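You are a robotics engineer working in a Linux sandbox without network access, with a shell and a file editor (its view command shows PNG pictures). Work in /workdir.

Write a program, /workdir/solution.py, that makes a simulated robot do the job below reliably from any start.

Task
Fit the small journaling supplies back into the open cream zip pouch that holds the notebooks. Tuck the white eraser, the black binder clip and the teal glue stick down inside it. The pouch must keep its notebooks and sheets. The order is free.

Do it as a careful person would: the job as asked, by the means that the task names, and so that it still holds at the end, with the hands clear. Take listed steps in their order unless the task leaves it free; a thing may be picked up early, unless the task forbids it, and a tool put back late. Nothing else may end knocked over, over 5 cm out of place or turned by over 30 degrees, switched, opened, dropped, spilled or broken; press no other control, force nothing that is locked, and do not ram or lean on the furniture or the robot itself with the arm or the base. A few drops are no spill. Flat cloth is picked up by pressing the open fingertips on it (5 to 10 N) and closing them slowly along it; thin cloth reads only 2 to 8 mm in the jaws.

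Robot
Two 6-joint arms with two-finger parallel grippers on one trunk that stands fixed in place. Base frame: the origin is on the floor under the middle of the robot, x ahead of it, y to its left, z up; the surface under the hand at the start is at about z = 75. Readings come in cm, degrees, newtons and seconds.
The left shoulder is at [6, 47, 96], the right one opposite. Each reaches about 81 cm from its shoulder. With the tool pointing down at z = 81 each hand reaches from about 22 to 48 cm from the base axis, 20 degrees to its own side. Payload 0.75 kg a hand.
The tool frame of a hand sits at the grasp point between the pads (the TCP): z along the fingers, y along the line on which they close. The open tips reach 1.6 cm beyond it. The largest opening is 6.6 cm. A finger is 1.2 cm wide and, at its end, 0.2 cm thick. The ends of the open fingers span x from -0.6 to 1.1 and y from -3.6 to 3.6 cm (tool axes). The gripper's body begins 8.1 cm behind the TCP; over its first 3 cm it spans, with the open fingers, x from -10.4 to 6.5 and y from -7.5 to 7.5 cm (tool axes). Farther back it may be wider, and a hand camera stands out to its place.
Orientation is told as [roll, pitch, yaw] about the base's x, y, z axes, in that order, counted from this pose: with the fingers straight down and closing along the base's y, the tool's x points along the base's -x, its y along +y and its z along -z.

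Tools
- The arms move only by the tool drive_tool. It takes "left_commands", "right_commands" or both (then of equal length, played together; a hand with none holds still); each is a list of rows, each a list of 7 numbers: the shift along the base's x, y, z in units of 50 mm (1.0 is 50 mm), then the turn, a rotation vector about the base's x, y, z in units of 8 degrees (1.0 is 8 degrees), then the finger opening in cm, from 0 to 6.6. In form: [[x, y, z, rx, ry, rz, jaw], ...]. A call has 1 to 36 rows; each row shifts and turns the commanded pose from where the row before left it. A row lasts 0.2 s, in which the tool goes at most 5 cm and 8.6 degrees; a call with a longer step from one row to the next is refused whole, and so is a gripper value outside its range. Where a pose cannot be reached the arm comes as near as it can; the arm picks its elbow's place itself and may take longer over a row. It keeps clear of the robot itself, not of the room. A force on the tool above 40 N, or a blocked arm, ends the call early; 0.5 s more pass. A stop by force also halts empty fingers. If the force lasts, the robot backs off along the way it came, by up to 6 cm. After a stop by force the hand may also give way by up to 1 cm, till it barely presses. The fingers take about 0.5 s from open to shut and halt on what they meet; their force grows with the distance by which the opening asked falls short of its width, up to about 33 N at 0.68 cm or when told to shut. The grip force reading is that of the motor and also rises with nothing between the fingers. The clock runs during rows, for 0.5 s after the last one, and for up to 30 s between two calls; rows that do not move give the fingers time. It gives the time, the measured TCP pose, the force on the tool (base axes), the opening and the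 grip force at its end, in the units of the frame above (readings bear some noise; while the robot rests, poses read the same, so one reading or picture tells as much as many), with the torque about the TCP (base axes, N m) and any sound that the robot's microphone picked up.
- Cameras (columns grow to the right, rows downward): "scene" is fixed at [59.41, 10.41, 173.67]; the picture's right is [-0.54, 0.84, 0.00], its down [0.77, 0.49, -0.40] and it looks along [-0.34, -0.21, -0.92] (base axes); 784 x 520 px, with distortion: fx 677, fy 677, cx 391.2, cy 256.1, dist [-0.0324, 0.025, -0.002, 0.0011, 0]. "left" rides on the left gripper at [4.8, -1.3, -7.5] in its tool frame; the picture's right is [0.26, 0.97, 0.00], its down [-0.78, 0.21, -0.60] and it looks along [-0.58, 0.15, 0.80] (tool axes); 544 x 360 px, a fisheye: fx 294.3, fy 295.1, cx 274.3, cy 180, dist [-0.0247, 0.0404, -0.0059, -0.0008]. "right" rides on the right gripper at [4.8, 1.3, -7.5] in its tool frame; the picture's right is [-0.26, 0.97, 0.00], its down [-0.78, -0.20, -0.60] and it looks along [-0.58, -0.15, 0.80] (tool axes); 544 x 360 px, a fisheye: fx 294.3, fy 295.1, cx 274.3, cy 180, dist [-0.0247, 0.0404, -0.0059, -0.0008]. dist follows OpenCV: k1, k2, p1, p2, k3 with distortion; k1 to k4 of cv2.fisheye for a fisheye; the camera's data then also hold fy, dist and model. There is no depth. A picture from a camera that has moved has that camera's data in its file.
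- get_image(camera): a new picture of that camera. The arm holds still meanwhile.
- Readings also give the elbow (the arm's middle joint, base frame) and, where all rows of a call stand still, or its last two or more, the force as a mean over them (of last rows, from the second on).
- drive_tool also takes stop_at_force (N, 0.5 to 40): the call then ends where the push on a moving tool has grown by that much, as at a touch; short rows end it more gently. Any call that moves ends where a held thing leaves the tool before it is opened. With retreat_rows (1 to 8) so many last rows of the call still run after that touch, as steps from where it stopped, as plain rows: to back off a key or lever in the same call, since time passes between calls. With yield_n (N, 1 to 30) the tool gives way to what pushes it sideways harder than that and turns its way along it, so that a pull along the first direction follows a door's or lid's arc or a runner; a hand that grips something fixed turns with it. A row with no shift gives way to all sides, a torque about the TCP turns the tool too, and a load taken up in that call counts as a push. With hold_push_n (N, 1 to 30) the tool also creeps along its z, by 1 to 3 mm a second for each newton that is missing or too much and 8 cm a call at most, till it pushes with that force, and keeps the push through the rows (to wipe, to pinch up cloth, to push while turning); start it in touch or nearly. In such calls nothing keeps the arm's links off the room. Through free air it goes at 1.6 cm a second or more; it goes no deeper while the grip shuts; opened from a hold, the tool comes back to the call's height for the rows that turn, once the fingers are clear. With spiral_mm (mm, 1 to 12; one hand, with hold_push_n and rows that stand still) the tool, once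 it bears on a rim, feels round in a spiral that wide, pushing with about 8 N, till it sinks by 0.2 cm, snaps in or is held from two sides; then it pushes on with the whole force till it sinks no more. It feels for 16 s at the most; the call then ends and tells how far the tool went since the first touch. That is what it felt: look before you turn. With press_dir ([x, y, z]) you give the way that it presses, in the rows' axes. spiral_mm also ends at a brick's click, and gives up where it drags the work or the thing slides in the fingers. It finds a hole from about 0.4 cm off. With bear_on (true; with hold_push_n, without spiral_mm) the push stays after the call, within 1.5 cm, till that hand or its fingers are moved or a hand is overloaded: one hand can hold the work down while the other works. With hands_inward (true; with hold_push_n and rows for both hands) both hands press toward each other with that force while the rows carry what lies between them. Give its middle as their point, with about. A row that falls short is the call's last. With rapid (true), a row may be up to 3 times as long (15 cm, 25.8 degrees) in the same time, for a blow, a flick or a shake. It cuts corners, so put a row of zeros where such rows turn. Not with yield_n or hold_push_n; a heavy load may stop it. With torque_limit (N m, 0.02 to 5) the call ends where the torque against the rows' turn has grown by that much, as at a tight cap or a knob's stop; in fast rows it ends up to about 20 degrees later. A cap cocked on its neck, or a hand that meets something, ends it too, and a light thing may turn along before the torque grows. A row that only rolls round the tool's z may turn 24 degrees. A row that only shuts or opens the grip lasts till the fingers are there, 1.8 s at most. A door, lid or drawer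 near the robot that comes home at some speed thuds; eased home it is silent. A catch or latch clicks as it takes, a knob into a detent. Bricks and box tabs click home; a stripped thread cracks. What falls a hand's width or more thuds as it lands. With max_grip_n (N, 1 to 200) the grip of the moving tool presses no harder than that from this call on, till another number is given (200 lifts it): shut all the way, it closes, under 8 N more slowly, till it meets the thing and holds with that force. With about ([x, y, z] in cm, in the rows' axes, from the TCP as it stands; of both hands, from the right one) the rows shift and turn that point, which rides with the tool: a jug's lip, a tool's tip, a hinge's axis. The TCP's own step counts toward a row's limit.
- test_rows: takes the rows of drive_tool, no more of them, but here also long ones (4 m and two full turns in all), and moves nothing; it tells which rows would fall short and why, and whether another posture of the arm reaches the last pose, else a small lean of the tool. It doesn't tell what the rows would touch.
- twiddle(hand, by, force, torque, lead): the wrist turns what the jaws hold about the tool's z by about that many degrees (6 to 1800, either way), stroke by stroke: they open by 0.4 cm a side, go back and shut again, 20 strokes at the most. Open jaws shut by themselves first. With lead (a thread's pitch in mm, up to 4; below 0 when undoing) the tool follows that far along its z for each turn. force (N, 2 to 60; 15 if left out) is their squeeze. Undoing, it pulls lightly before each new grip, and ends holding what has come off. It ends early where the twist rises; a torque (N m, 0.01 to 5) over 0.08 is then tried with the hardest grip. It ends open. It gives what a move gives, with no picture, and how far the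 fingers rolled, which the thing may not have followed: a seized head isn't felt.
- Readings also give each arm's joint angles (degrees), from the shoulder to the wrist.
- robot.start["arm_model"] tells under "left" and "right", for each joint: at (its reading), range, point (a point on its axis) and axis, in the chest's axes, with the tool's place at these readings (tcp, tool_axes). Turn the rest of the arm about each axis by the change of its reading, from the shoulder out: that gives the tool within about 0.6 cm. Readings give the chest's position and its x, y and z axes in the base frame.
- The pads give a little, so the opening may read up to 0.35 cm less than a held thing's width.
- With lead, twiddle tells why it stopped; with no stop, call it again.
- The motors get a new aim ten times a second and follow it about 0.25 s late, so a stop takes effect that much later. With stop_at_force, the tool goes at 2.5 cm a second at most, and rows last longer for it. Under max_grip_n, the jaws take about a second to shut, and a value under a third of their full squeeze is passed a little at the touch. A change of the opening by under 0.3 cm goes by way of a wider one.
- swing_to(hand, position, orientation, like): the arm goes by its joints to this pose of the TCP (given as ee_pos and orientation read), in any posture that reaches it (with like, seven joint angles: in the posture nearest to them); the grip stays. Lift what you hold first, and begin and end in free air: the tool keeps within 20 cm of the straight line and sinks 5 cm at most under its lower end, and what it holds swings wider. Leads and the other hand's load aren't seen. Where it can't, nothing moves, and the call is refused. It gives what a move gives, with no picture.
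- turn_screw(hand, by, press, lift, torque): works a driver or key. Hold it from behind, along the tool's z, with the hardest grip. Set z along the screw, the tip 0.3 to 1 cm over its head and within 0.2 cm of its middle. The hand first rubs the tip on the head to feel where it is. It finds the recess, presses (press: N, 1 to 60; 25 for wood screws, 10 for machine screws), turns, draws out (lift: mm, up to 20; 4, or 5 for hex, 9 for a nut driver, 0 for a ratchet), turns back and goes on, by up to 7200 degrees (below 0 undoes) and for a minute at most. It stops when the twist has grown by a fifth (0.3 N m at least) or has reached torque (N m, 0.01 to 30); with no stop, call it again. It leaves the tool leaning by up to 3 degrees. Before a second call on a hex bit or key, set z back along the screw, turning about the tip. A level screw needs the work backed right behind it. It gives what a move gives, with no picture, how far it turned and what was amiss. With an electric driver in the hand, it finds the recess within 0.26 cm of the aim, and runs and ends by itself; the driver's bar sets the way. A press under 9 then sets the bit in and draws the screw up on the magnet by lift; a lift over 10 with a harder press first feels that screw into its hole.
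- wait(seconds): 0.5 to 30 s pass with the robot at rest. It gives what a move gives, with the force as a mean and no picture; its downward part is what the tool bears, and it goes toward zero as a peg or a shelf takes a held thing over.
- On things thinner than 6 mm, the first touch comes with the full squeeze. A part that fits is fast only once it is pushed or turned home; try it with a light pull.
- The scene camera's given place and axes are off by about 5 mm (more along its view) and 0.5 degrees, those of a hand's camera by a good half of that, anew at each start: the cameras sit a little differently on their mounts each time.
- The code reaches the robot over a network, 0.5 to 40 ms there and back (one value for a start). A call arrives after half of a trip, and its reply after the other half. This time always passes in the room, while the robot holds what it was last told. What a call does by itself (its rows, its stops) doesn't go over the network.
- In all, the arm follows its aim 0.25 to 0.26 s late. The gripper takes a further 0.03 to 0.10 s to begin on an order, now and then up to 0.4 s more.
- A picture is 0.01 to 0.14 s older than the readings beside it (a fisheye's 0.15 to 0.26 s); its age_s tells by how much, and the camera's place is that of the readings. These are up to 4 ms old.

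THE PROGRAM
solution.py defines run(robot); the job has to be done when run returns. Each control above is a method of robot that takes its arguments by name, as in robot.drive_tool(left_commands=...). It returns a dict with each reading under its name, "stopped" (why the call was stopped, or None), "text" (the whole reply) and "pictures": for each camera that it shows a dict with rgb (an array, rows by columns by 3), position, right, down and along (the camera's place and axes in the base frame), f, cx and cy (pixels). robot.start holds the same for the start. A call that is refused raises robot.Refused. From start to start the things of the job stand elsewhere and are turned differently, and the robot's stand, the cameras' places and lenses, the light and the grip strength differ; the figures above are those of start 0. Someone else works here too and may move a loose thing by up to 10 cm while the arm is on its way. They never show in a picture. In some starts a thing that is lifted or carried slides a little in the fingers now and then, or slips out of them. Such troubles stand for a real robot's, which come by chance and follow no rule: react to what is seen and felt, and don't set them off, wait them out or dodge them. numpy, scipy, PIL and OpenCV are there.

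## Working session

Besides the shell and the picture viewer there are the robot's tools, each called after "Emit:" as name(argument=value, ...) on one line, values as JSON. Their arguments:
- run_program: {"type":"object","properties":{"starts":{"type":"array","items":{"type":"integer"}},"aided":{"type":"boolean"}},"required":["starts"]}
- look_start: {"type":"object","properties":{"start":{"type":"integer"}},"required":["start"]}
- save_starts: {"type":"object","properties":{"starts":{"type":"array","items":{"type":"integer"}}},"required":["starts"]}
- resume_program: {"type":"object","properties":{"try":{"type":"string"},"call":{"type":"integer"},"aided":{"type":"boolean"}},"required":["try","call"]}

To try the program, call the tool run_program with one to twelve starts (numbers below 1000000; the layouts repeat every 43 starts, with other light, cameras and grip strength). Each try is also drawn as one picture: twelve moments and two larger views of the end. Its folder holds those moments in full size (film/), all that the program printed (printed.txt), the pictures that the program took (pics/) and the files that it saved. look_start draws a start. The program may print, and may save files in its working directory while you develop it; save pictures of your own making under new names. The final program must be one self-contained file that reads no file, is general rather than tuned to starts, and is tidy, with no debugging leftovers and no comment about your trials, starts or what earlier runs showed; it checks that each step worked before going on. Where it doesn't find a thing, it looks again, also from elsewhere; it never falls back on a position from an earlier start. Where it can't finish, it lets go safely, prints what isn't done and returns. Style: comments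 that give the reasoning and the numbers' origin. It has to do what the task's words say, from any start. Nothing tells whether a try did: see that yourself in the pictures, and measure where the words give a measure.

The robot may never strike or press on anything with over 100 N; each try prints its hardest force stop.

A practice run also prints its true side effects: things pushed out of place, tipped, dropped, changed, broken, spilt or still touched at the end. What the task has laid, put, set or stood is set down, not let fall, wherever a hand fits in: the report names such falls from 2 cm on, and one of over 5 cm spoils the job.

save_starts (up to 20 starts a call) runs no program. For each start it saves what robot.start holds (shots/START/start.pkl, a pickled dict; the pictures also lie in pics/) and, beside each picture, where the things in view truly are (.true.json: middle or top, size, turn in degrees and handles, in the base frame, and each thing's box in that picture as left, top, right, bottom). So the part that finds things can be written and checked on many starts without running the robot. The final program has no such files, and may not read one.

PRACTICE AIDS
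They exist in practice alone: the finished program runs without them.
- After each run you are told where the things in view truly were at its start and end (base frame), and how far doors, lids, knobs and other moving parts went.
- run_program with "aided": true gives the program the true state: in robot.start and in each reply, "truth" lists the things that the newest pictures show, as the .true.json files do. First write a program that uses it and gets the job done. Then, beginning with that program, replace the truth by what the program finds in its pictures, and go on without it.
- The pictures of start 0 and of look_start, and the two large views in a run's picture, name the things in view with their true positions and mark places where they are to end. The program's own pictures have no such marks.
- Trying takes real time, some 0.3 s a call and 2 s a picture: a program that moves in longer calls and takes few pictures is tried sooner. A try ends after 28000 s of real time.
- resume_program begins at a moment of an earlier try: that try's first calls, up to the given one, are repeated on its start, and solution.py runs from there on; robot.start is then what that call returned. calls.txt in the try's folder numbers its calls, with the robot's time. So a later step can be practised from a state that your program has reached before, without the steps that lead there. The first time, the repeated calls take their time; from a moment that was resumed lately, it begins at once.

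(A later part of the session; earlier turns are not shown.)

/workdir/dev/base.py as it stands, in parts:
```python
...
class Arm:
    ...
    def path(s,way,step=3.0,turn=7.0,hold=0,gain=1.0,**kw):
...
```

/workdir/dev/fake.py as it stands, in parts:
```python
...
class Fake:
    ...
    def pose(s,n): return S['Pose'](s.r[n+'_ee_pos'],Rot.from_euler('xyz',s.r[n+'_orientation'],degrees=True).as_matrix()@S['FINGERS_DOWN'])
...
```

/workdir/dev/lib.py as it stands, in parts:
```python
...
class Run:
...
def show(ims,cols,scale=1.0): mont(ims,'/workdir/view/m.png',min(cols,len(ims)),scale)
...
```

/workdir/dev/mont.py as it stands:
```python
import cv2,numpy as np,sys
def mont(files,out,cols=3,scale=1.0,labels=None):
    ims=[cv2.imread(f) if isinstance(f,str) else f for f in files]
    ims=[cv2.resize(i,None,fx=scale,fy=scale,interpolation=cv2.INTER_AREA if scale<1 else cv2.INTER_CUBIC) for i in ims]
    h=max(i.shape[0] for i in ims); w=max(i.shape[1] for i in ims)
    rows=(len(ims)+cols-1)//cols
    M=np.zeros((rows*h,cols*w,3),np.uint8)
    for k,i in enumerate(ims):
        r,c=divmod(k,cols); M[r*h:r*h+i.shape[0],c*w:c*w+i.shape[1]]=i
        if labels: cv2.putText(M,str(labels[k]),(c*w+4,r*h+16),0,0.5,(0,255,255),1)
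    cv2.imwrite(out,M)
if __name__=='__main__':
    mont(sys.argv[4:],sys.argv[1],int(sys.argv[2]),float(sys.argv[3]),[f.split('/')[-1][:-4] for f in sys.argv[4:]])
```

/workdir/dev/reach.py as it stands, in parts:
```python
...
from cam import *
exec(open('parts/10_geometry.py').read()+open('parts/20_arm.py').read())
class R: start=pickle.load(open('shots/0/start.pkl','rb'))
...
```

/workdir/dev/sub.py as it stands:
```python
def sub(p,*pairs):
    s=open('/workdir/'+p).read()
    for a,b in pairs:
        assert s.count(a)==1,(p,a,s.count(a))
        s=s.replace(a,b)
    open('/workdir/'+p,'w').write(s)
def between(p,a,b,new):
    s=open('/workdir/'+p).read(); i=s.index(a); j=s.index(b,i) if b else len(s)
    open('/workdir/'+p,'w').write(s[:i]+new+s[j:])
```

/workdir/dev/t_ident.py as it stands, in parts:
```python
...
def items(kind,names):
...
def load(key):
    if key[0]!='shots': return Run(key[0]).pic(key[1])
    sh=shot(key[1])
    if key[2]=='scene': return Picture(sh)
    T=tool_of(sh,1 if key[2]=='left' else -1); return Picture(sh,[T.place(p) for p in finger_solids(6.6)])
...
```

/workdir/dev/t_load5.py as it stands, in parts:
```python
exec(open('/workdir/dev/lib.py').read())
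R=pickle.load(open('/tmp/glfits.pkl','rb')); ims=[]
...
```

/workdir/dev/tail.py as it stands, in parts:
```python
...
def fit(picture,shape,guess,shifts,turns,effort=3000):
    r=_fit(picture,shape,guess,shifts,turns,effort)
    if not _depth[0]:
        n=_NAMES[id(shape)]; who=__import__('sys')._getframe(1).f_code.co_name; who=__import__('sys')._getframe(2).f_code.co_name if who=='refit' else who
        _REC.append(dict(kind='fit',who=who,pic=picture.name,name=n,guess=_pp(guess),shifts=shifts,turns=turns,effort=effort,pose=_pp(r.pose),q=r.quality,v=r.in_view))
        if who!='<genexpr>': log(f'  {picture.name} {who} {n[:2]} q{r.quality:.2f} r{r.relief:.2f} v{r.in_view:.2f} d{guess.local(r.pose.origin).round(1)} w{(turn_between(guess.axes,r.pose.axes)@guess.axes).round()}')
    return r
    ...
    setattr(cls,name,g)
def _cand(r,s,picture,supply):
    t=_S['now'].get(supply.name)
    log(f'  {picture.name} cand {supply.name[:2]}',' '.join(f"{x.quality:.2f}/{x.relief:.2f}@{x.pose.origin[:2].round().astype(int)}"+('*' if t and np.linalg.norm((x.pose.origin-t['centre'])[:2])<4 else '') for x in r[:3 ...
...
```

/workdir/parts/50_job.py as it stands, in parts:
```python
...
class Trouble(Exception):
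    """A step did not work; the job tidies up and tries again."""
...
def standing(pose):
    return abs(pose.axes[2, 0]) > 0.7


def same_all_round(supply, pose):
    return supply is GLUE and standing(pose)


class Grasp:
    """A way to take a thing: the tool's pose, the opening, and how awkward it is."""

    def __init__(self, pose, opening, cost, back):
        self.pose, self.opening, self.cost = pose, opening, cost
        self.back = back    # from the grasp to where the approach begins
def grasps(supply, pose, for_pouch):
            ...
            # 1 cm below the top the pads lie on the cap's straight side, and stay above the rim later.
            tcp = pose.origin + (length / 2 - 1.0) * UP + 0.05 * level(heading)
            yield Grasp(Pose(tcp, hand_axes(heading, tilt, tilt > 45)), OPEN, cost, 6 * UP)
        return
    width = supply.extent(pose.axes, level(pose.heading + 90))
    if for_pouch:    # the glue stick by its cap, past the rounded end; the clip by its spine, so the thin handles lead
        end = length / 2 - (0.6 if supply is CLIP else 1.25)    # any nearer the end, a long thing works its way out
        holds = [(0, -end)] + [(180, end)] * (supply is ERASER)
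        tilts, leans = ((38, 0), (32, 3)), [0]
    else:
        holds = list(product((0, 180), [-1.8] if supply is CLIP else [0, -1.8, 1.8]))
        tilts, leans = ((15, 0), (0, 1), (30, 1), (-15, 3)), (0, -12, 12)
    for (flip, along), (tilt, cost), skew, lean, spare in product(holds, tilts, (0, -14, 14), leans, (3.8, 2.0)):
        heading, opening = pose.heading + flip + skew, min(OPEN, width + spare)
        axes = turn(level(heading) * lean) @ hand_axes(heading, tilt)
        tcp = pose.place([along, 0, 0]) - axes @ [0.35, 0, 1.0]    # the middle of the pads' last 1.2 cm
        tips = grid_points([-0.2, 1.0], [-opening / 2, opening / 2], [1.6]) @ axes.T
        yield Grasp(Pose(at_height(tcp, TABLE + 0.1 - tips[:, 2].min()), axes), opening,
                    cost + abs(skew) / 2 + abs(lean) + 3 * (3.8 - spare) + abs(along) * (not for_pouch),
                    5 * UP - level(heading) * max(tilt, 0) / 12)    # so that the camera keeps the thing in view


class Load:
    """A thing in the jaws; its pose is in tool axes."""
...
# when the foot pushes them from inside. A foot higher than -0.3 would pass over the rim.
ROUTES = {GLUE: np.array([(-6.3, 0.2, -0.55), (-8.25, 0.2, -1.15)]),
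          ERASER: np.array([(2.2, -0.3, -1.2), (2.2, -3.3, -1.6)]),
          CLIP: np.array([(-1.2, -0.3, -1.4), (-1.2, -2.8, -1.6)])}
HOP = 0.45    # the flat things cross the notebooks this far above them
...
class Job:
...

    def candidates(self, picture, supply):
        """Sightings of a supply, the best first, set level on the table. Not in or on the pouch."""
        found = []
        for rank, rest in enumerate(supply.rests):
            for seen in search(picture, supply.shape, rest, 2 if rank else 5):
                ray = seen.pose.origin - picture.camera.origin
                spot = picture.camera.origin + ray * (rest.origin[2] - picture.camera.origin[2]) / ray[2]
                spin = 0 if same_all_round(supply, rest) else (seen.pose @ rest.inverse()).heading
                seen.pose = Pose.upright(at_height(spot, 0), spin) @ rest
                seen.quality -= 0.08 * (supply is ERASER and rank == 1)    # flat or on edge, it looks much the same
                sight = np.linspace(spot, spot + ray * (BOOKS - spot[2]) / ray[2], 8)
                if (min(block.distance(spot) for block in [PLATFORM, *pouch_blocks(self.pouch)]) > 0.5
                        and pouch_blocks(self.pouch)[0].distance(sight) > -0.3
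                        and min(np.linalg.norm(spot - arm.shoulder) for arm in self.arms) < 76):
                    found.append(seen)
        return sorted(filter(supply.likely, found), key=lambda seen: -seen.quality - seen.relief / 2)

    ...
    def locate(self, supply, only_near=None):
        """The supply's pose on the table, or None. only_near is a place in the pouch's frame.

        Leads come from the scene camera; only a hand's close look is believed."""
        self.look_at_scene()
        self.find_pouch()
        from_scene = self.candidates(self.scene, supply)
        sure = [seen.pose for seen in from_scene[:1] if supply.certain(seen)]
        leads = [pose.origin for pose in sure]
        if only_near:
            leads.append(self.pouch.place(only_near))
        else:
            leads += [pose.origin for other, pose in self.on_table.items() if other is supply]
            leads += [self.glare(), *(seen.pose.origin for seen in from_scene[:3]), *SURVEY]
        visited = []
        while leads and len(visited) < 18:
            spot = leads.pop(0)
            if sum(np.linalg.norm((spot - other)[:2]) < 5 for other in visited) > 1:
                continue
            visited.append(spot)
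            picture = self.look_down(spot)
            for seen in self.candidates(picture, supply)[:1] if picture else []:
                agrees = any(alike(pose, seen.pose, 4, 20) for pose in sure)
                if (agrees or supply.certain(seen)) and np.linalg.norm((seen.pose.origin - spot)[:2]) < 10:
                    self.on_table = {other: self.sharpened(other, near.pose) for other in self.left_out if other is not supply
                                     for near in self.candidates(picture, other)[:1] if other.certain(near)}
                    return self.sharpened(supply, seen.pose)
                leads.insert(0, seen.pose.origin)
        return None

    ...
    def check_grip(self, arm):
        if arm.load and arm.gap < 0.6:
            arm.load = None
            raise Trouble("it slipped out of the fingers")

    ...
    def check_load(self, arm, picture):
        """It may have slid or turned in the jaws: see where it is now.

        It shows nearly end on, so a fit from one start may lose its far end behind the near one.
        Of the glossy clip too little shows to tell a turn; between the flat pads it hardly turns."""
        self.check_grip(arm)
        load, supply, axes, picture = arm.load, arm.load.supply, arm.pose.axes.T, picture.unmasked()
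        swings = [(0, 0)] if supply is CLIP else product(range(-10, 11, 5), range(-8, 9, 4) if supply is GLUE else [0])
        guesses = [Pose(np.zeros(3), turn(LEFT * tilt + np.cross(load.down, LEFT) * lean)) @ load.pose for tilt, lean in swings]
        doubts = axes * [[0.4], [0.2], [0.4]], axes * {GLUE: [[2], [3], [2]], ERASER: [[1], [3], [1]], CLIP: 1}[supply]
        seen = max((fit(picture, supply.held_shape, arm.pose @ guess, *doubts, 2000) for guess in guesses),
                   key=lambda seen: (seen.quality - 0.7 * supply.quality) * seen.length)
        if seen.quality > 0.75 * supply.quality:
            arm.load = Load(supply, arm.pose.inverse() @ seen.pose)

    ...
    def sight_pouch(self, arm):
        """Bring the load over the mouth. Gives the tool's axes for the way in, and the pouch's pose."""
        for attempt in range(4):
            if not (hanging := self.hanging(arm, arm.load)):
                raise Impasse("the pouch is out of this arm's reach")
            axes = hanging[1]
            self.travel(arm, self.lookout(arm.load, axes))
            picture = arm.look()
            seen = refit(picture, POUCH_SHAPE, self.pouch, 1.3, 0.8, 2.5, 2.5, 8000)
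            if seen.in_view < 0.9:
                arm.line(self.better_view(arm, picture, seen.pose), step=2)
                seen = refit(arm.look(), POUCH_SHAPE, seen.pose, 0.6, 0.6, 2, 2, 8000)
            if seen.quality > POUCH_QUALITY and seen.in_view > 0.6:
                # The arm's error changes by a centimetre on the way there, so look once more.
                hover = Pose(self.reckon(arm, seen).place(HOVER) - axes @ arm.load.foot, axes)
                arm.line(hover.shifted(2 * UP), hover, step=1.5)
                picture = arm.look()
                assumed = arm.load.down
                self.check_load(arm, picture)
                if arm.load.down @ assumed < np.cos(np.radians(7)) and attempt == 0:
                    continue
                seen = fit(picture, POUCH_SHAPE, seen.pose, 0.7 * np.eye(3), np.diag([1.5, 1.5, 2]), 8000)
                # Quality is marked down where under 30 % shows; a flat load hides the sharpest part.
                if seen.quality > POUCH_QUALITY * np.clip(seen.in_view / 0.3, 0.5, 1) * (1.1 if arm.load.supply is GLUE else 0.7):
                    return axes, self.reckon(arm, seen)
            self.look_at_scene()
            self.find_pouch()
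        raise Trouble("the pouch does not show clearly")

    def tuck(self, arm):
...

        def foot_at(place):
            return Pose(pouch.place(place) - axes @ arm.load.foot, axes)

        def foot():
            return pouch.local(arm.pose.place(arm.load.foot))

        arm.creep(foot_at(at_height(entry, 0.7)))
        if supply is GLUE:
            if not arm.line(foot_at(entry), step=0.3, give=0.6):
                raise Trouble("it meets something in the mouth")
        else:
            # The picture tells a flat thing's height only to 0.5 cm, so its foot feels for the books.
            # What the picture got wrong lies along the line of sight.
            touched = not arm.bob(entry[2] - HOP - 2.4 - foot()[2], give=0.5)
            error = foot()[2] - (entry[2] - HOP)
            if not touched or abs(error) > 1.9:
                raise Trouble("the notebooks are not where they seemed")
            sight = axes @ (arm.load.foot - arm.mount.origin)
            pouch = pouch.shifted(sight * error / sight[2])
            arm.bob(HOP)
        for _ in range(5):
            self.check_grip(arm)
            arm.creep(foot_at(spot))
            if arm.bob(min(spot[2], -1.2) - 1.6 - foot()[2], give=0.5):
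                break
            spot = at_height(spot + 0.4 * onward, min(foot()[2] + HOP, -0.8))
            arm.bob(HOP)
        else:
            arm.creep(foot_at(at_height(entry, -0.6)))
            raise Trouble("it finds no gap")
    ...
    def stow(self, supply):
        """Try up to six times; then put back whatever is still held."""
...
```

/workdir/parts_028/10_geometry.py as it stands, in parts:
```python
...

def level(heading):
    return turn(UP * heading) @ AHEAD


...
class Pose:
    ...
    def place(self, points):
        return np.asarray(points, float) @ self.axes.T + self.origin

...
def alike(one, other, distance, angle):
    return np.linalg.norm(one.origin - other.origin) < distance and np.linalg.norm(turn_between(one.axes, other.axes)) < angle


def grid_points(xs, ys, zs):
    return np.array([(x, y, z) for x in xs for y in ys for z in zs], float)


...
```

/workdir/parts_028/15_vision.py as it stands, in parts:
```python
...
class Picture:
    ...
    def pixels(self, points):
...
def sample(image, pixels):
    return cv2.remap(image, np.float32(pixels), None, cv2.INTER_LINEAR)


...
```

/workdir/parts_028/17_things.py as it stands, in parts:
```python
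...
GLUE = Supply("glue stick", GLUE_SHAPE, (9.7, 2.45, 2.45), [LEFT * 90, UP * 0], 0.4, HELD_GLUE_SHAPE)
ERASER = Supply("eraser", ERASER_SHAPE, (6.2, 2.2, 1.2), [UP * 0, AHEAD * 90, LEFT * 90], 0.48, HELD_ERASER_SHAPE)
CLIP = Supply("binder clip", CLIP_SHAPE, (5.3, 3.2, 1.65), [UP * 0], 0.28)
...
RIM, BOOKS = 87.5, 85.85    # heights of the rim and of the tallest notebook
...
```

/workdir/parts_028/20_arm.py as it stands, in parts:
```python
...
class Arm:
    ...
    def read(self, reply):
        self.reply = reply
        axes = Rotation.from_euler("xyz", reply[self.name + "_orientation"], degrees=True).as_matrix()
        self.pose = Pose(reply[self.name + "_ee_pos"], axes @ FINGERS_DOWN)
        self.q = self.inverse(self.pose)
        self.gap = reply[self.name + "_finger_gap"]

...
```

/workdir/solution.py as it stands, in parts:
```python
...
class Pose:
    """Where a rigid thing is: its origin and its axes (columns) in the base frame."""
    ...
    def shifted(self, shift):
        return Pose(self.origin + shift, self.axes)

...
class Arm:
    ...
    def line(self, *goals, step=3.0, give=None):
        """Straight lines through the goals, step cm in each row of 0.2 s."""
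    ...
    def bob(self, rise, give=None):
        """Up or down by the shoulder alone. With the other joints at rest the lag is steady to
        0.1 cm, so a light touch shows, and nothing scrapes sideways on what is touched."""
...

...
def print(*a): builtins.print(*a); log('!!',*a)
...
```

View /workdir/view/m.png

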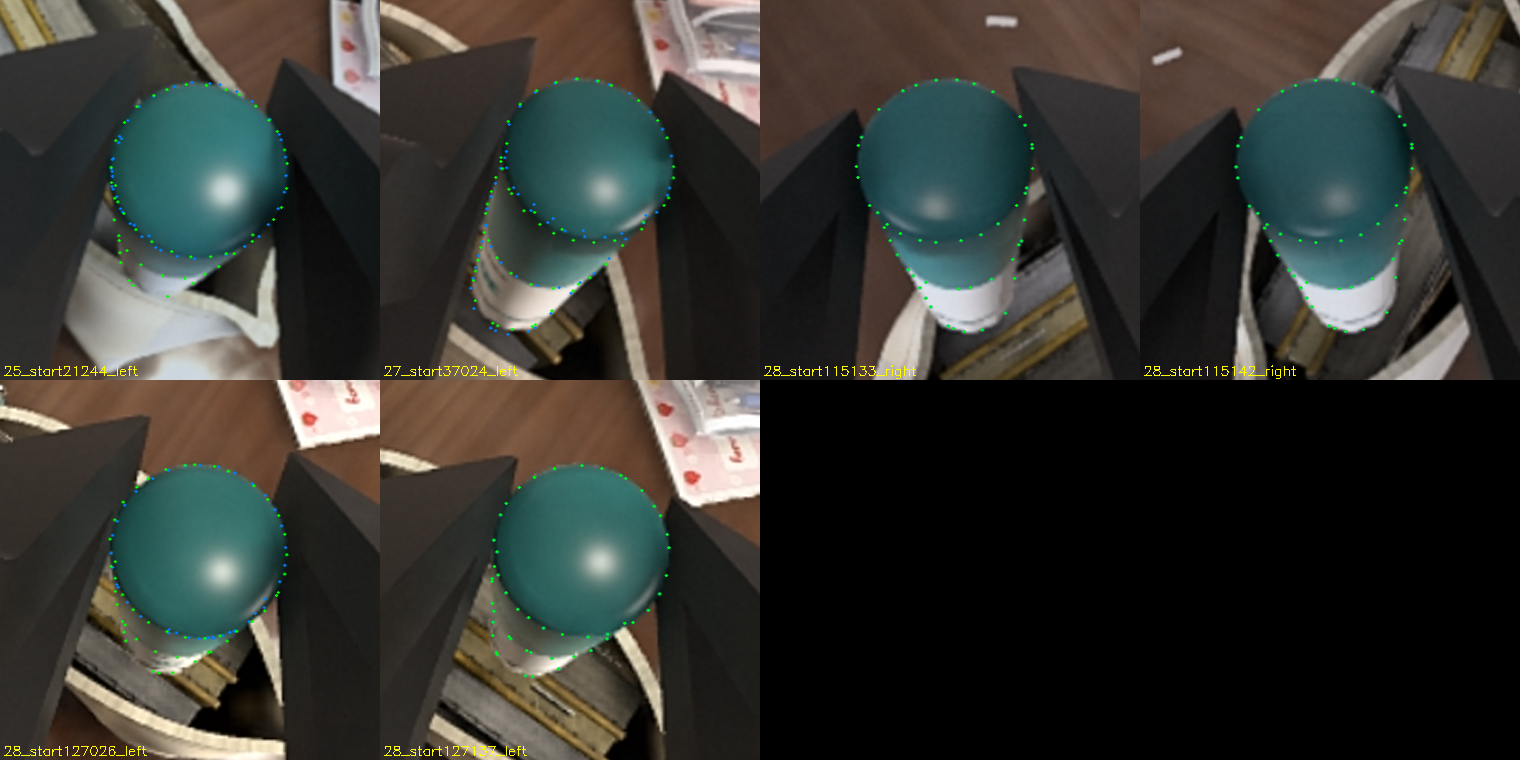

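```bash
cd /workdir; cat > /tmp/e.py <<'E'
exec(open('/workdir/dev/sub.py').read())
sub('parts/50_job.py',
('''        seen = max((fit(picture, supply.held_shape, arm.pose @ guess, *doubts, 2000) for guess in guesses),
                   key=lambda seen: (seen.quality - 0.7 * supply.quality) * seen.length)
''','''
        def merit(seen):
            # The round cap alone matches nearly as well as the whole stick, so a turn has to be earned.
            turned = angle_between((arm.pose @ load.pose).axes[:, 0], seen.pose.axes[:, 0])
            return (seen.quality - 0.7 * supply.quality) * seen.length - 0.06 * turned * (supply is GLUE)

        seen = max((fit(picture, supply.held_shape, arm.pose @ guess, *doubts, 2000) for guess in guesses), key=merit)
'''),
("if arm.load.down @ assumed < np.cos(np.radians(7)) and attempt == 0:","if angle_between(arm.load.down, assumed) > 7 and attempt == 0:"),
('''def same_all_round(supply, pose):
    return supply is GLUE and standing(pose)
''','''def same_all_round(supply, pose):
    return supply is GLUE and standing(pose)


def agree(supply, one, other):
    """Whether two cameras tell the same pose, given their errors. The eraser's ends are alike."""
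    angle = angle_between(one.axes[:, 0], other.axes[:, 0])
    return np.linalg.norm(one.origin - other.origin) < 4 and (angle < 20 or supply is ERASER and angle > 160)
'''),
('''    def candidates(self, picture, supply):
        """Sightings of a supply, the best first, set level on the table. Not in or on the pouch."""
''','''    def candidates(self, picture, supply, expected=()):
        """Sightings of a supply, the best first, set level on the table. Not in or on the pouch.

        Next to glare or to the robot's grey plate a thing has no relief; where it is expected it needs none."""
'''),
('''                sight = np.linspace(spot''','''                if any(agree(supply, pose, seen.pose) for pose in expected):
                    seen.relief = max(seen.relief, 0.4)
                sight = np.linspace(spot'''),
('''            for seen in self.candidates(picture, supply)[:1] if picture else []:
                agrees = any(alike(pose, seen.pose, 4, 20) for pose in sure)
''','''            for seen in self.candidates(picture, supply, sure)[:1] if picture else []:
                agrees = any(agree(supply, pose, seen.pose) for pose in sure)
'''),
("tilts, leans = ((38, 0), (32, 3)), [0]","tilts, leans, skews = ((38, 0), (32, 3)), [0], (0, -14, 14)"),
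('''        tilts, leans = ((15, 0), (0, 1), (30, 1), (-15, 3)), (0, -12, 12)
    for (flip, along), (tilt, cost), skew, lean, spare in product(holds, tilts, (0, -14, 14), leans, (3.8, 2.0)):''',
'''        tilts, leans = ((15, 0), (0, 1), (30, 1), (-15, 3)), (0, -12, 12)
        skews = (0, -14, 14) + (-30, 30) * (supply is not CLIP)    # the jaws turn it square as they shut
    for (flip, along), (tilt, cost), skew, lean, spare in product(holds, tilts, skews, leans, (3.8, 2.0)):'''),
("cost + abs(skew) / 2 + abs(lean)","cost + abs(skew) / (2 if for_pouch else 4) + abs(lean)"),
)
sub('parts/10_geometry.py',('''def level(heading):''','''def angle_between(one, other):
    return np.degrees(np.arccos(np.clip(one @ other, -1, 1)))


def level(heading):'''))
E
python /tmp/e.py; sed -i 's/def _cand(r,s,picture,supply):/def _cand(r,s,picture,supply,*a):/' dev/tail.py; cat dev/sub.py; ls dev shots | head -120 | tr '\n' ' '
```

```text
def sub(p,*pairs):
    s=open('/workdir/'+p).read()
    for a,b in pairs:
        assert s.count(a)==1,(p,a,s.count(a))
        s=s.replace(a,b)
    open('/workdir/'+p,'w').write(s)
def between(p,a,b,new):
    s=open('/workdir/'+p).read(); i=s.index(a); j=s.index(b,i) if b else len(s)
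    open('/workdir/'+p,'w').write(s[:i]+new+s[j:])
dev: aid.py base.py both.sh cam.py clipshape.py drag.py drives.py exp1.py exp2.py exp3.py exp4.py exp5.py exp6.py exp7.py exp_head.py fake.py hov.py index.pkl index.py inner.py lag.py lag2.py lag3.py last.sh lib.py modes.py mont.py pics.py reach.py rim3d.py rimobs.pkl sc.py show.py slips.py sub.py t_bob.py t_card.py t_clip.py t_err.py t_false.py t_hover.py t_ident.py t_identplot.py t_identshow.py t_load.py t_load2.py t_load3.py t_load4.py t_load5.py t_look.py t_low.py t_mask.py t_plan.py t_pouch.py t_pscene.py t_scene.py tail.py truths.py tuckerr.py tucklog.sh tuckpics.py  shots: 0 1 10 11 12 13 14 15 16 17 18 19 2 20 21 22 23 24 25 26 27 28 29 3 30 31 32 33 34 35 36 37 38 39 4 40 41 42 43 44 45 46 47 48 49 5 50 51 52 53 54 55 56 57 58 59 
```

```bash
cd /workdir; cat > /tmp/e.py <<'E'
exec(open('/workdir/dev/sub.py').read())
between('parts/50_job.py',"        if supply is GLUE:\n            if not arm.line(foot_at(entry), step=0.3","        for _ in range(5):\n            self.check_grip(arm)",
'''        # The picture tells the height only to about 1 cm, so the foot feels for the books; in free air
        # a sticking shoulder lags by up to 0.9 cm. What the picture got wrong lies along the line of sight.
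        touched = not arm.bob(entry[2] - HOP - 2.8 - foot()[2], give=0.85)
        error = foot()[2] - (entry[2] - HOP)
        if not touched or abs(error) > 1.9:
            raise Trouble("the notebooks are not where they seemed")
        sight = axes @ (arm.load.foot - arm.mount.origin)
        pouch = pouch.shifted(sight * error / sight[2])
        arm.bob(HOP)
''')
sub('parts/50_job.py',("GLUE: np.array([(-6.3, 0.2, -0.55), (-8.25, 0.2, -1.15)])","GLUE: np.array([(-5.2, 0.2, -0.6), (-8.25, 0.2, -1.05)])"))
E
python /tmp/e.py
cat > dev/resume.py <<'E'
"""usage: resume.py RUN PIC gl,er,bi  -> solution.py that goes on from the drive call before PIC"""
import sys,os,pickle,numpy as np
run,pic,what=sys.argv[1:4]
R=pickle.load(open(f'/workdir/runs/{run}/rec.pkl','rb')); r=next(x for x in R if x['kind']=='pic' and x['pic']==pic)
n=max(x['n'] for x in R if x['kind']=='drive' and x['n']<int(pic.split('_')[0]))
L=lambda p:(np.round(p[0],3).tolist(),np.round(p[1],5).tolist())
st=pickle.load(open('/workdir/shots/0/start.pkl','rb'))
def plain(v):
    if isinstance(v,dict): return {k:plain(x) for k,x in v.items() if k not in('rgb','truth','text')}
    if isinstance(v,(list,tuple)): return [plain(x) for x in v]
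    return v.tolist() if hasattr(v,'tolist') else v
os.system('sh /workdir/build.sh')
open('/workdir/solution.py','a').write(f'''
_ST={plain(st)!r}
for _p in _ST['pictures'].values(): _p['rgb']=np.zeros((4,4,3))
def _run(robot):
    now=robot.start; robot.start=dict(_ST); robot.start['chest position']=now.get('chest position',_ST['chest position']); job=Job(robot); _S['n']={n}
    for a in job.arms: a.read(now); a.commanded=a.pose
    P=lambda p:Pose(p[0],np.array(p[1])); job.pouch=P({L(r['pouch'])!r}); SUP={{s.name[:2]:s for s in ROUTES}}
    load={(r['load'][0][:2],L(r['load'][1])) if r['load'] else None!r}
    if load:
        a=job.arms[{int('right' in pic)}]; a.load=Load(SUP[load[0]],P(load[1])); a.jaw=0; a.source=a.pose
    job.left_out=[SUP[k] for k in {what.split(',')!r}]
    for s in list(job.left_out): job.stow(s)
''')
print('call',n)
E
grep -n "sight_pouch" runs/028_start115/log.txt | head -20; python dev/resume.py 028_start127 022_left gl; python -c "import ast;ast.parse(open('/workdir/solution.py').read())"; sed -n 20,23p runs/028_start127/calls.txt
```

```text
13:  022_right sight_pouch ca q0.63 r0.00 v0.59 d[-0.1 -0.1  1.8] w[ 1.  0. -4.]
14:  024_right sight_pouch ca q0.53 r0.00 v0.98 d[0.5 0.  1. ] w[2. 1. 0.]
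16:  026_right sight_pouch ca q0.28 r0.00 v0.23 d[-0.7 -0.6 -0.1] w[-0.  1.  0.]
65:  129_right sight_pouch ca q0.54 r0.00 v0.65 d[0.7 0.6 0.5] w[ 3.  4. -1.]
66:  131_right sight_pouch ca q0.39 r0.00 v1.00 d[-0.5  0.6  0.5] w[ 1. -1. -1.]
68:  138_right sight_pouch ca q0.51 r0.00 v0.36 d[-1.  -1.9 -1.3] w[ 0.  1. -1.]
69:  140_right sight_pouch ca q0.46 r0.00 v0.75 d[ 0.4 -0.   0.3] w[-0.  1. -1.]
71:  142_right sight_pouch ca q0.50 r0.00 v0.32 d[ 0.2  0.6 -0.5] w[-0.  1.  2.]
78:  154_right sight_pouch ca q0.53 r0.00 v0.34 d[-1.  -2.  -1.6] w[-0.  1. -1.]
79:  156_right sight_pouch ca q0.48 r0.00 v0.83 d[ 0.6 -0.   0.4] w[ 1.  2. -2.]
81:  158_right sight_pouch ca q0.50 r0.00 v0.30 d[-0.2  0.6 -0.4] w[-1. -1.  3.]
114:  222_right sight_pouch ca q0.50 r0.00 v0.41 d[ 0.1 -2.  -1.2] w[-2.  2. -2.]
115:  224_right sight_pouch ca q0.53 r0.00 v0.71 d[-0.1 -0.1 -0.4] w[ 0.  3. -2.]
117:  231_right sight_pouch ca q0.56 r0.00 v0.71 d[ 0.9 -0.3  0.7] w[ 2.  2. -3.]
118:  233_right sight_pouch ca q0.41 r0.00 v0.94 d[0.2 0.9 0.4] w[-0. -1.  0.]
120:  235_right sight_pouch ca q0.46 r0.00 v0.37 d[-1.3 -0.9 -0.9] w[ 0.  0. -0.]
168:  332_right sight_pouch ca q0.60 r0.00 v0.65 d[ 1.8 -0.6  0.5] w[ 0.  1. -2.]
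169:  334_right sight_pouch ca q0.45 r0.00 v1.00 d[0.7 0.3 0.2] w[ 1. -0. -0.]
171:  336_right sight_pouch ca q0.28 r0.00 v0.21 d[-0.5 -1.  -1.1] w[-0.  0.  1.]
call 21
20 42.4 s drive_tool
21 43.3 s drive_tool
22 43.4 s get_image
23 45.0 s drive_tool
```

Emit:
resume_program(try="028_start127", call=21, aided=true)

```text
start 127: the program ran to its end; ended at 108 s after 70 calls; force stops 0; side effects: none; picture: runs/029_start127/film.png
truly, at the start (base frame, cm): glue stick middle [24.1, 27.8, 79.8], turned 51.0 degrees; canvas zip pouch middle [40.8, 47.1, 80.8]; eraser middle [23.9, 10.9, 75.6], turned -172.0 degrees; binder clip middle [53.0, 0.1, 75.8], turned -4.0 degrees; zip pull middle [48.6, 51.6, 87.7], turned to -5.5 degrees (shut 0.0, open 25.0); pouch zip slider middle [47.9, 53.0, 87.5], turned -147.0 degrees; key ring middle [49.4, 50.5, 86.8], turned to -3.5 degrees (shut 0.0, open 120.0); sticker sheet middle [41.9, 44.8, 80.7], its own corners [[37.4, 41.1, 75.1], [46.6, 48.2, 75.1], [46.4, 48.5, 86.2], [37.1, 41.5, 86.2]], 10% lying open; kraft card middle [42.3, 44.9, 80.7], its own corners [[38.9, 42.0, 75.1], [46.0, 47.5, 75.1], [45.7, 47.9, 86.3], [38.6, 42.3, 86.3]], 12% lying open; sticker sheet middle [41.8, 44.9, 80.5], its own corners [[37.0, 41.1, 75.1], [46.7, 48.5, 75.1], [46.5, 48.7, 85.9], [36.9, 41.3, 85.9]], 10% lying open; yellow notebook cover middle [40.8, 48.0, 80.7], turned to 0.0 degrees (shut 0.0, open 180.0); grey notebook cover middle [41.2, 46.7, 80.3], turned to -0.0 degrees (shut 0.0, open 180.0); yellow notebook middle [41.3, 47.5, 80.8], turned 127.0 degrees; grey notebook middle [41.8, 46.0, 80.2], turned 128.0 degrees; white memo book cover middle [39.8, 49.2, 80.4], turned to -0.0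 degrees (shut 0.0, open 180.0); white memo book middle [40.2, 48.7, 80.3], turned -45.0 degrees
truly, at the end (base frame, cm): glue stick middle [34.4, 42.4, 81.0], turned -87.0 degrees; canvas zip pouch middle [41.0, 47.3, 80.7]; eraser middle [23.9, 10.9, 75.6], turned -172.0 degrees; binder clip middle [53.0, 0.1, 75.8], turned -4.0 degrees
truly, parts that move: zip pull turns from 0 (shut) to 25 (open) degrees: -5.5 at the start, -5.5 to 25 on the way, 25 at the end; key ring turns from 0 (shut) to 120 (open) degrees: -3.5 at the start, -3.5 to -1.8 on the way, -3 at the end; yellow notebook cover turns from 0 (shut) to 180 (open) degrees: 0 at the start, 0 to 0 on the way, -0 at the end; grey notebook cover turns from 0 (shut) to 180 (open) degrees: -0 at the start, -0 to -0 on the way, -0 at the end; white memo book cover turns from 0 (shut) to 180 (open) degrees: -0 at the start, -0 to -0 on the way, -0 at the end; pink sticker book cover turns from 0 (shut) to 180 (open) degrees: -0 at the start, -0 to -0 on the way, -0 at the end; black sticker album cover turns from 0 (shut) to 180 (open) degrees: -0 at the start, -0 to -0 on the way, -0 at the end
```

```bash
cd /workdir; cut -c1-170 runs/029_start127/log.txt
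```

```text
  024_left sight_pouch ca q0.64 r0.00 v0.76 d[1.3 0.2 1.1] w[-0. -2.  0.]
  026_left sight_pouch ca q0.62 r0.00 v1.00 d[0.1 0.1 0. ] w[ 1. -0.  0.]
  028_left check_load foot[-6.5  0.1  5.5] tilt49 lean3
  028_left sight_pouch ca q0.50 r0.00 v0.31 d[-0.2 -0.2 -0.3] w[-0.  1. -1.]
tuck left q[-15. -26. 144.  59.  36.  97.] tilt49 foot[-6.5  0.1  5.5]
  true pouch [40.8 47.1  0. ] 37
   believed centre[-4.2  0.2 94.1] foot[-4.4  0.1 89.3] | gl[-4.2  0.1 93.5] t3 [88.6, 98.5] gr-1.5 ye0.0
   believed centre[-5.   0.5 93.1] foot[-5.2  0.4 88.2] | gl[-5.1  0.4 92.5] t3 [87.6, 97.4] kr-2.7 gr-1.5 ye0.0
   sink False
   believed centre[-5.   0.6 91.9] foot[-5.4  0.5 87.1] | gl[-5.1  0.4 91.4] t6 [86.4, 96.4] kr-2.9 gr-1.4 ye0.1
   hop
   believed centre[-5.3  0.7 92.2] foot[-5.7  0.7 87.4] | gl[-5.3  0.6 91.7] t5 [86.7, 96.7] kr-2.9 gr-1.5 ye0.0
   believed centre[-8.1  0.5 92. ] foot[-8.3  0.3 87.1] | gl[-8.   0.3 91.4] t3 [86.5, 96.3] kr-2.9 gr-1.5 ye0.0
   sink False
   believed centre[-8.   0.5 91.3] foot[-8.4  0.4 86.5] | gl[-8.1  0.5 90.8] t5 [85.8, 95.8] kr-2.7 gr-1.4 ye0.1
   hop
   believed centre[-8.2  0.5 91.7] foot[-8.6  0.5 86.9] | gl[-8.3  0.5 91.2] t4 [86.2, 96.1] kr-2.7 gr-1.5 ye-0.0
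   believed centre[-8.5  0.5 91.8] foot[-8.6  0.4 86.9] | gl[-8.4  0.5 91.2] t2 [86.3, 96.1] kr-2.7 gr-1.5 ye-0.0
   sink True
   believed centre[-8.6  0.6 89.9] foot[-9.1  0.6 85.1] | gl[-8.6  0.6 89.4] t5 [84.4, 94.4] kr-2.5 gr-1.3 ye0.1
   sink True
   believed centre[-7.8  0.4 85. ] foot[-8.   0.2 80.2] | gl[-8.   0.3 84.6] t2 [79.7, 89.5] kr-2.6 gr-1.4 ye0.0
   gone True 1.28
  END gl[-7.9  0.1 81. ] t0 [76.2, 85.9] | er[-35.4 -18.6  75.6] t0 [75.0, 76.2] | bi[-18.7 -44.8  75.8] t0 [75.0, 76.7] [41.0, 47.3, 80.7]
  091_scene find_pouch ca q0.50 r0.00 v1.00 d[ 0.4 -0.1  0. ] w[ 0.  0. -1.]
cpu 7
```

```bash
cd /workdir; python dev/resume.py 028_start87 240_right bi
```

```text
call 239
```

Emit:
resume_program(try="028_start87", call=239, aided=true)

```text
start 87: the program ran to its end; ended at 432 s after 88 calls; force stops 0; side effects: none; picture: runs/030_start87/film.png
truly, at the start (base frame, cm): glue stick middle [31.9, 11.5, 79.8], turned -37.0 degrees; canvas zip pouch middle [67.1, -5.5, 80.8]; eraser middle [22.1, 4.1, 75.6], turned -95.0 degrees; binder clip middle [39.3, -12.8, 75.8], turned 17.0 degrees
truly, at the end (base frame, cm): glue stick middle [58.9, -5.0, 80.8], turned -103.0 degrees; canvas zip pouch middle [67.0, -6.0, 80.6]; eraser middle [68.4, -8.8, 76.9], turned 173.0 degrees; binder clip middle [63.9, -8.2, 80.5], turned 172.0 degrees; pink sticker book cover middle [59.4, -28.4, 75.5], turned to -0.0 degrees (shut 0.0, open 180.0); pink sticker book middle [59.3, -28.3, 75.2], turned -45.0 degrees; kraft card middle [66.3, -9.5, 81.1], its own corners [[62.4, -8.2, 75.2], [71.3, -9.8, 75.9], [70.3, -9.8, 87.0], [61.4, -9.2, 86.3]], 17% lying open; sticker sheet middle [66.0, -9.3, 80.9], its own corners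 [[60.8, -7.7, 75.1], [72.2, -9.8, 75.8], [71.4, -9.5, 86.8], [59.9, -8.6, 86.0]], 15% lying open; brush pen middle [58.7, -32.7, 76.1], turned 43.0 degrees; highlighter middle [60.9, -33.7, 76.5], turned 43.0 degrees; pen middle [56.0, -32.1, 76.0], turned -142.0 degrees; mesh pen pouch middle [58.2, -33.5, 76.5]; sticker sheet middle [66.5, -8.5, 80.5], its own corners [[60.5, -7.1, 75.1], [72.6, -8.6, 75.1], [72.5, -9.4, 85.9], [60.4, -8.8, 85.8]], 21% lying open; page flag dispenser middle [64.4, -33.3, 75.3], turned -45.0 degrees; pen middle [61.2, -36.0, 76.1], turned -137.0 degrees; grey notebook middle [67.2, -7.1, 80.2], turned 85.0 degrees
truly, parts that move: pink sticker book cover turns from 0 (shut) to 180 (open) degrees: -0 at the start, -0 to -0 on the way, -0 at the end; grey notebook cover turns from 0 (shut) to 180 (open) degrees: -0 at the start, -0 to -0 on the way, -0 at the end; black sticker album cover turns from 0 (shut) to 180 (open) degrees: -0 at the start, -0 to -0 on the way, -0 at the end; white memo book cover turns from 0 (shut) to 180 (open) degrees: -0 at the start, -0 to -0 on the way, -0 at the end; yellow notebook cover turns from 0 (shut) to 180 (open) degrees: 0 at the start, 0 to 0 on the way, -0 at the end; zip pull turns from 0 (shut) to 25 (open) degrees: -5.5 at the start, -5.5 to 25 on the way, 25 at the end; key ring turns from 0 (shut) to 120 (open) degrees: -3.5 at the start, -31.2 to -3.5 on the way, -29.7 at the end; lobster clasp turns from 0 (shut) to 110 (open) degrees: -1.4 at the start, -21 to -1.4 on the way, -21 at the end
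```

```bash
cd /workdir; cut -c1-170 runs/030_start87/log.txt
```

```text
  242_right sight_pouch ca q0.55 r0.00 v0.64 d[ 0.1 -0.4  0.6] w[ 1.  1. -1.]
  244_right sight_pouch ca q0.49 r0.00 v1.00 d[ 0.2 -0.2  0.5] w[ 0.  0. -1.]
  246_right check_load foot[-2.9  0.2  4.1] tilt51 lean-1
  246_right sight_pouch ca q0.32 r0.00 v0.27 d[-0.8 -0.2 -0.3] w[-0.  0.  1.]
tuck right q[29. 44. 62. 53. 36. 90.] tilt51 foot[-2.9  0.2  4.1]
  true pouch [67.1 -5.8  0. ] -7
   believed centre[-4.5  0.5 91.4] foot[-3.7  0.5 88.9] | bi[-5.5 -0.4 91.9] t84 [88.7, 95.0] kr-3.5 gr-1.3 ye0.2
   believed centre[-2.1 -0.3 90.7] foot[-1.3 -0.3 88.2] | bi[-3.  -1.1 91.2] t84 [88.0, 94.3] kr-3.5 gr-1.3 ye0.2
   sink False
   believed centre[-2.1 -0.7 87.7] foot[-1.5 -0.7 85.1] | bi[-3.  -1.5 88.1] t82 [85.0, 91.3] kr-3.5 gr-1.3 ye0.1
   hop
   believed centre[-2.5 -0.7 87.8] foot[-1.8 -0.7 85.3] | bi[-3.3 -1.5 88.3] t82 [85.2, 91.4] kr-3.4 gr-1.3 ye0.2
   believed centre[-2.  -2.6 87.8] foot[-1.2 -2.6 85.2] | bi[-2.8 -3.5 88.2] t83 [85.1, 91.3] kr-3.5 gr-1.3 ye0.1
   sink True
   believed centre[-2.  -2.9 86.4] foot[-1.3 -2.9 83.9] | bi[-2.9 -3.7 86.9] t83 [83.7, 90.0] kr-3.5 gr-1.3 ye0.1
   sink True
   believed centre[-1.8 -2.5 84.9] foot[-1.  -2.5 82.4] | bi[-2.7 -3.3 85.3] t84 [82.2, 88.4] kr-4.1 gr-1.5 ye-0.1
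   sink poke
   hop
   believed centre[-1.7 -2.5 87.1] foot[-0.8 -2.5 84.6] | bi[-2.9 -2.8 80.5] t90 [77.5, 83.6] kr-3.7 gr-1.3 ye0.2
   sink True
   believed centre[-2.  -2.6 84.6] foot[-1.2 -2.6 82.1] | bi[-2.9 -2.9 80.5] t91 [77.4, 83.6] kr-4.1 gr-1.4 ye0.0
  END gl[-8.2 -0.2 80.8] t11 [75.8, 85.9] | er[ 1.7 -2.8 76.9] t98 [75.4, 78.4] | bi[-2.9 -2.8 80.5] t90 [77.5, 83.6] [67.0, -6.0, 80.6]
  confirm binder clip t=415.8
  324_scene find_pouch ca q0.48 r0.00 v1.00 d[-0.1 -0.1 -0. ] w[-0.  0.  1.]
  324_scene cand bi  true [63.9, -8.2, 80.5] 172.0
  327_right cand bi  true [63.9, -8.2, 80.5] 172.0
cpu 7
```

```bash
cd /workdir; for d in runs/02[4-7]_start*; do grep -B1 -A4 "sink poke" $d/log.txt | grep -o "bi\[.*\]\|sink [TF]" | sed 's/ kr.*//' | tr '\n' ' ' | sed "s|^|${d#runs/} $(grep '^tuck' $d/log.txt | tail -1 | cut -c6-10) |"; echo; done | grep bi | cut -c1-200
```

```text
025_start20 right bi[-1.  -3.4 80.8] t89 [77.9, 83.8] sink T bi[-0.7 -3.3 80.3] t90 [77.3, 83.4] 
025_start21 right bi[-1.8 -3.2 79.6] t87 [76.5, 82.6] sink T bi[-1.6 -3.1 78. ] t89 [74.9, 81.1] 
025_start24 right bi[-1.4 -4.1 84.5] t57 [81.8, 87.2] sink F bi[-0.9 -4.4 83.8] t55 [81.0, 86.5] 
026_start29 right bi[-3.6 -3.7 83.9] t77 [80.8, 87.1] sink T bi[-3.5 -4.3 83.1] t69 [80.0, 86.3] 
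026_start30 right bi[-1.6 -3.7 80.4] t86 [77.4, 83.4] sink T bi[-1.4 -3.6 77.9] t90 [74.9, 80.9] 
026_start32 right bi[-2.3 -3.4 79.9] t85 [76.8, 83.1] sink T bi[-2.9 -3.3 77.8] t89 [74.8, 80.8] 
026_start33 right bi[-2.2 -3.3 85.4] t86 [82.4, 88.4] sink T bi[-2.  -3.4 83.6] t92 [80.5, 86.6] 
027_start34 right bi[-1.1 -3.1 86.1] t86 [83.2, 88.9] bi[-2.  -3.4 79.8] t83 [76.6, 82.9] sink T bi[-0.4 -3.4 77.5] t88 [74.5, 80.6] 
027_start37 right bi[-1.1 -3.5 85.4] t85 [82.5, 88.4] bi[-2.1 -3.4 77.8] t86 [74.8, 80.9] sink T bi[-2.1 -3.4 77.8] t86 [74.7, 80.9] 
027_start39 right bi[-1.4 -3.6 85.3] t82 [82.3, 88.3] bi[-1.9 -3.3 82.8] t90 [80.0, 85.6] sink T bi[-1.9 -3.3 82.8] t90 [80.0, 85.6] 
027_start40 right bi[-1.9 -2.7 85.8] t83 [82.6, 88.9] bi[-2.5 -3.3 77.8] t87 [74.7, 80.9] sink T bi[-2.5 -3.3 77.8] t87 [74.7, 80.9] 
027_start44 right bi[-2.8 -3.2 85.5] t84 [82.4, 88.7] bi[-2.6 -3.3 77.9] t88 [74.8, 80.9] sink T bi[-2.6 -3.3 77.9] t88 [74.8, 80.9] 
027_start48 right bi[-3.5 -3.  85.7] t78 [82.9, 88.6] bi[-4.1 -3.3 77.8] t85 [74.7, 80.9] sink T bi[-4.1 -3.3 77.8] t85 [74.7, 80.9] 
027_start69 left  bi[-1.5 -2.8 85.5] t81 [82.7, 88.2] bi[-1.6 -2.9 82. ] t88 [79.3, 84.8] sink T bi[-1.6 -3.2 82. ] t87 [79.3, 84.7] 
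027_start71 left  bi[-1.7 -2.5 84.7] t91 [81.8, 87.6] bi[-2.8 -2.8 81.1] t87 [78.0, 84.1] sink T bi[-2.8 -2.8 81. ] t87 [77.9, 84.1] 
```

```bash
cd /workdir; python - <<'E'
import pickle,numpy as np,glob
for d in sorted(glob.glob('runs/028_start*')):
    R=[r for r in pickle.load(open(d+'/rec.pkl','rb')) if r['kind']=='drive']
    idx=[i for i,r in enumerate(R) if 'poke' in r['who']]
    if not idx: continue
    last=idx[-1]; first=last
    while first-1 in idx: first-=1
    seg=R[first-8:last+1]; z0=R[first-1]['pos'][2]
    pre=R[first-8:first]; po=R[first:last+1]
    print(d[9:],'pre lag',' '.join(f"{(r['pos'][2]-r['cmd'][2]-(pre[0]['pos'][2]-pre[0]['cmd'][2]))*10:.0f}" for r in pre),'| gaps',[r['gap'] for r in po[:3]],'rise',round(po[1]['pos'][2]-z0,1),'| lag',' '.join(f"{(r['pos'][2]-r['cmd'][2]-(po[3]['pos'][2]-po[3]['cmd'][2]))*10:.0f}" for r in po[3:]),'end',round(po[-1]['pos'][2]-z0,1))
E
```

```text
start100 pre lag 0 -2 3 3 4 5 7 6 | gaps [3.98, 3.98, 0.77] rise 2.4 | lag 0 -2 1 2 1 1 2 2 2 -1 1 2 3 2 3 5 5 end 0.0
start103 pre lag 0 1 1 2 2 5 6 6 | gaps [3.99, 3.99, 0.79] rise 2.2 | lag 0 2 2 1 1 -1 1 3 0 2 2 2 3 3 0 2 2 end -0.3
start109 pre lag 0 3 2 5 7 5 7 6 | gaps [3.94, 3.95, 0.7] rise 2.2 | lag 0 1 -1 -0 0 2 -1 1 2 2 4 -0 1 1 2 4 3 end -0.2
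start121 pre lag 0 -1 -1 -1 -0 1 0 -0 | gaps [4.0, 4.0, 0.78] rise 2.6 | lag 0 -0 -0 -0 -1 -1 -1 -3 -2 0 -1 -1 -1 -1 -0 -1 -1 end -0.2
start127 pre lag 0 1 1 0 1 1 -0 -0 | gaps [4.0, 4.0, 0.77] rise 2.6 | lag 0 0 0 0 0 -0 -1 0 1 0 0 0 1 -0 0 1 1 end 0.1
start128 pre lag 0 1 2 1 2 3 6 6 | gaps [4.0, 4.0, 0.8] rise 1.6 | lag 0 -1 -0 1 1 3 4 2 1 2 4 3 5 7 7 8 8 end -0.2
start87 pre lag 0 -0 1 1 3 4 3 3 | gaps [3.99, 3.99, 0.78] rise 2.2 | lag 0 0 0 -2 0 0 -1 -1 0 1 1 -0 1 2 3 4 4 end 0.1
start88 pre lag 0 -1 -1 0 1 1 1 1 | gaps [3.97, 3.97, 0.76] rise 2.1 | lag 0 -0 0 2 0 1 1 0 1 3 1 2 2 3 4 4 4 end 0.0
start90 pre lag 0 1 0 0 -0 1 -0 -2 | gaps [3.98, 3.98, 0.77] rise 2.6 | lag 0 -2 -2 -2 -0 -1 -2 -1 1 2 2 0 -0 1 2 -1 -1 end -0.1
start94 pre lag 0 -0 2 3 5 5 6 6 | gaps [3.72, 4.02, 0.84] rise 2.1 | lag 0 -0 2 2 2 0 2 3 1 2 3 2 3 5 6 5 4 end -0.2
start98 pre lag 0 -0 -1 -1 -0 -0 2 1 | gaps [4.0, 4.0, 0.81] rise 2.3 | lag 0 1 2 3 0 2 3 2 3 2 3 2 3 2 3 4 4 end -0.1
```

```bash
cd /workdir; cat > dev/t_onbooks.py <<'E'
exec(open('/workdir/dev/lib.py').read())
import os
ims=[]
for d in sorted(glob.glob('/workdir/runs/02[5-8]_start*'))+sorted(glob.glob('/workdir/runs/03[1-9]_start*')):
    run=Run(os.path.basename(d)); fs=[f for f in run.R if f['kind']=='search' and 'pouch' in f['name'] and 'scene' in f['pic']]
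    if not fs: continue
    ks=[k for k in run.pics if 'scene' in k]; k=ks[-1]; P=run.pic(k); pouch=Pose(*run.pics[k]['pouch'])
    strip=pouch.place(grid_points(np.arange(-5.5,3,0.2),[-1.7,-1.4,-1.1],[86.3-RIM])).reshape(-1,3,3)
    g=sample(P.rgb,P.pixels(strip)).mean((1,2)); low=np.sort(g)[10]/np.percentile(g,80)
    print(run.name[1:],round(low,2),int(np.percentile(g,80)),end=' | ')
    G=pouch.place(grid_points(np.arange(-12,10,0.08),np.arange(5,-5,-0.08),[86.3-RIM])).reshape(275,125,3).transpose(1,0,2)
    im=np.uint8(sample(P.rgb,P.pixels(G))[...,::-1]).copy(); cv2.putText(im,f'{run.name[1:]} {low:.2f}',(3,12),0,.45,(0,255,255)); ims.append(im)
show(ims,5,1)
E
python dev/t_onbooks.py
```

```text
25_start16 0.94 186 | 25_start20 0.87 171 | 25_start21 0.82 157 | 25_start23 0.87 111 | 25_start24 0.95 160 | 25_start27 0.7 129 | 25_start29 0.95 124 | 25_start41 0.95 149 | 26_start21 0.93 149 | 26_start25 0.81 157 | 26_start29 0.92 115 | 26_start30 0.97 161 | 26_start32 0.89 143 | 26_start33 0.95 139 | 26_start36 0.65 168 | 26_start38 0.75 93 | 27_start34 0.94 138 | 27_start37 0.88 130 | 27_start39 0.44 123 | 27_start40 0.91 109 | 27_start44 0.95 162 | 27_start48 0.57 135 | 27_start69 0.98 185 | 27_start71 0.69 138 | 28_start100 0.92 163 | 28_start103 0.87 130 | 28_start109 0.89 174 | 28_start115 0.98 128 | 28_start121 0.94 148 | 28_start127 0.72 136 | 28_start128 0.7 162 | 28_start87 0.25 129 | 28_start88 0.94 155 | 28_start90 0.87 158 | 28_start94 0.96 153 | 28_start98 0.47 92 | 
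```

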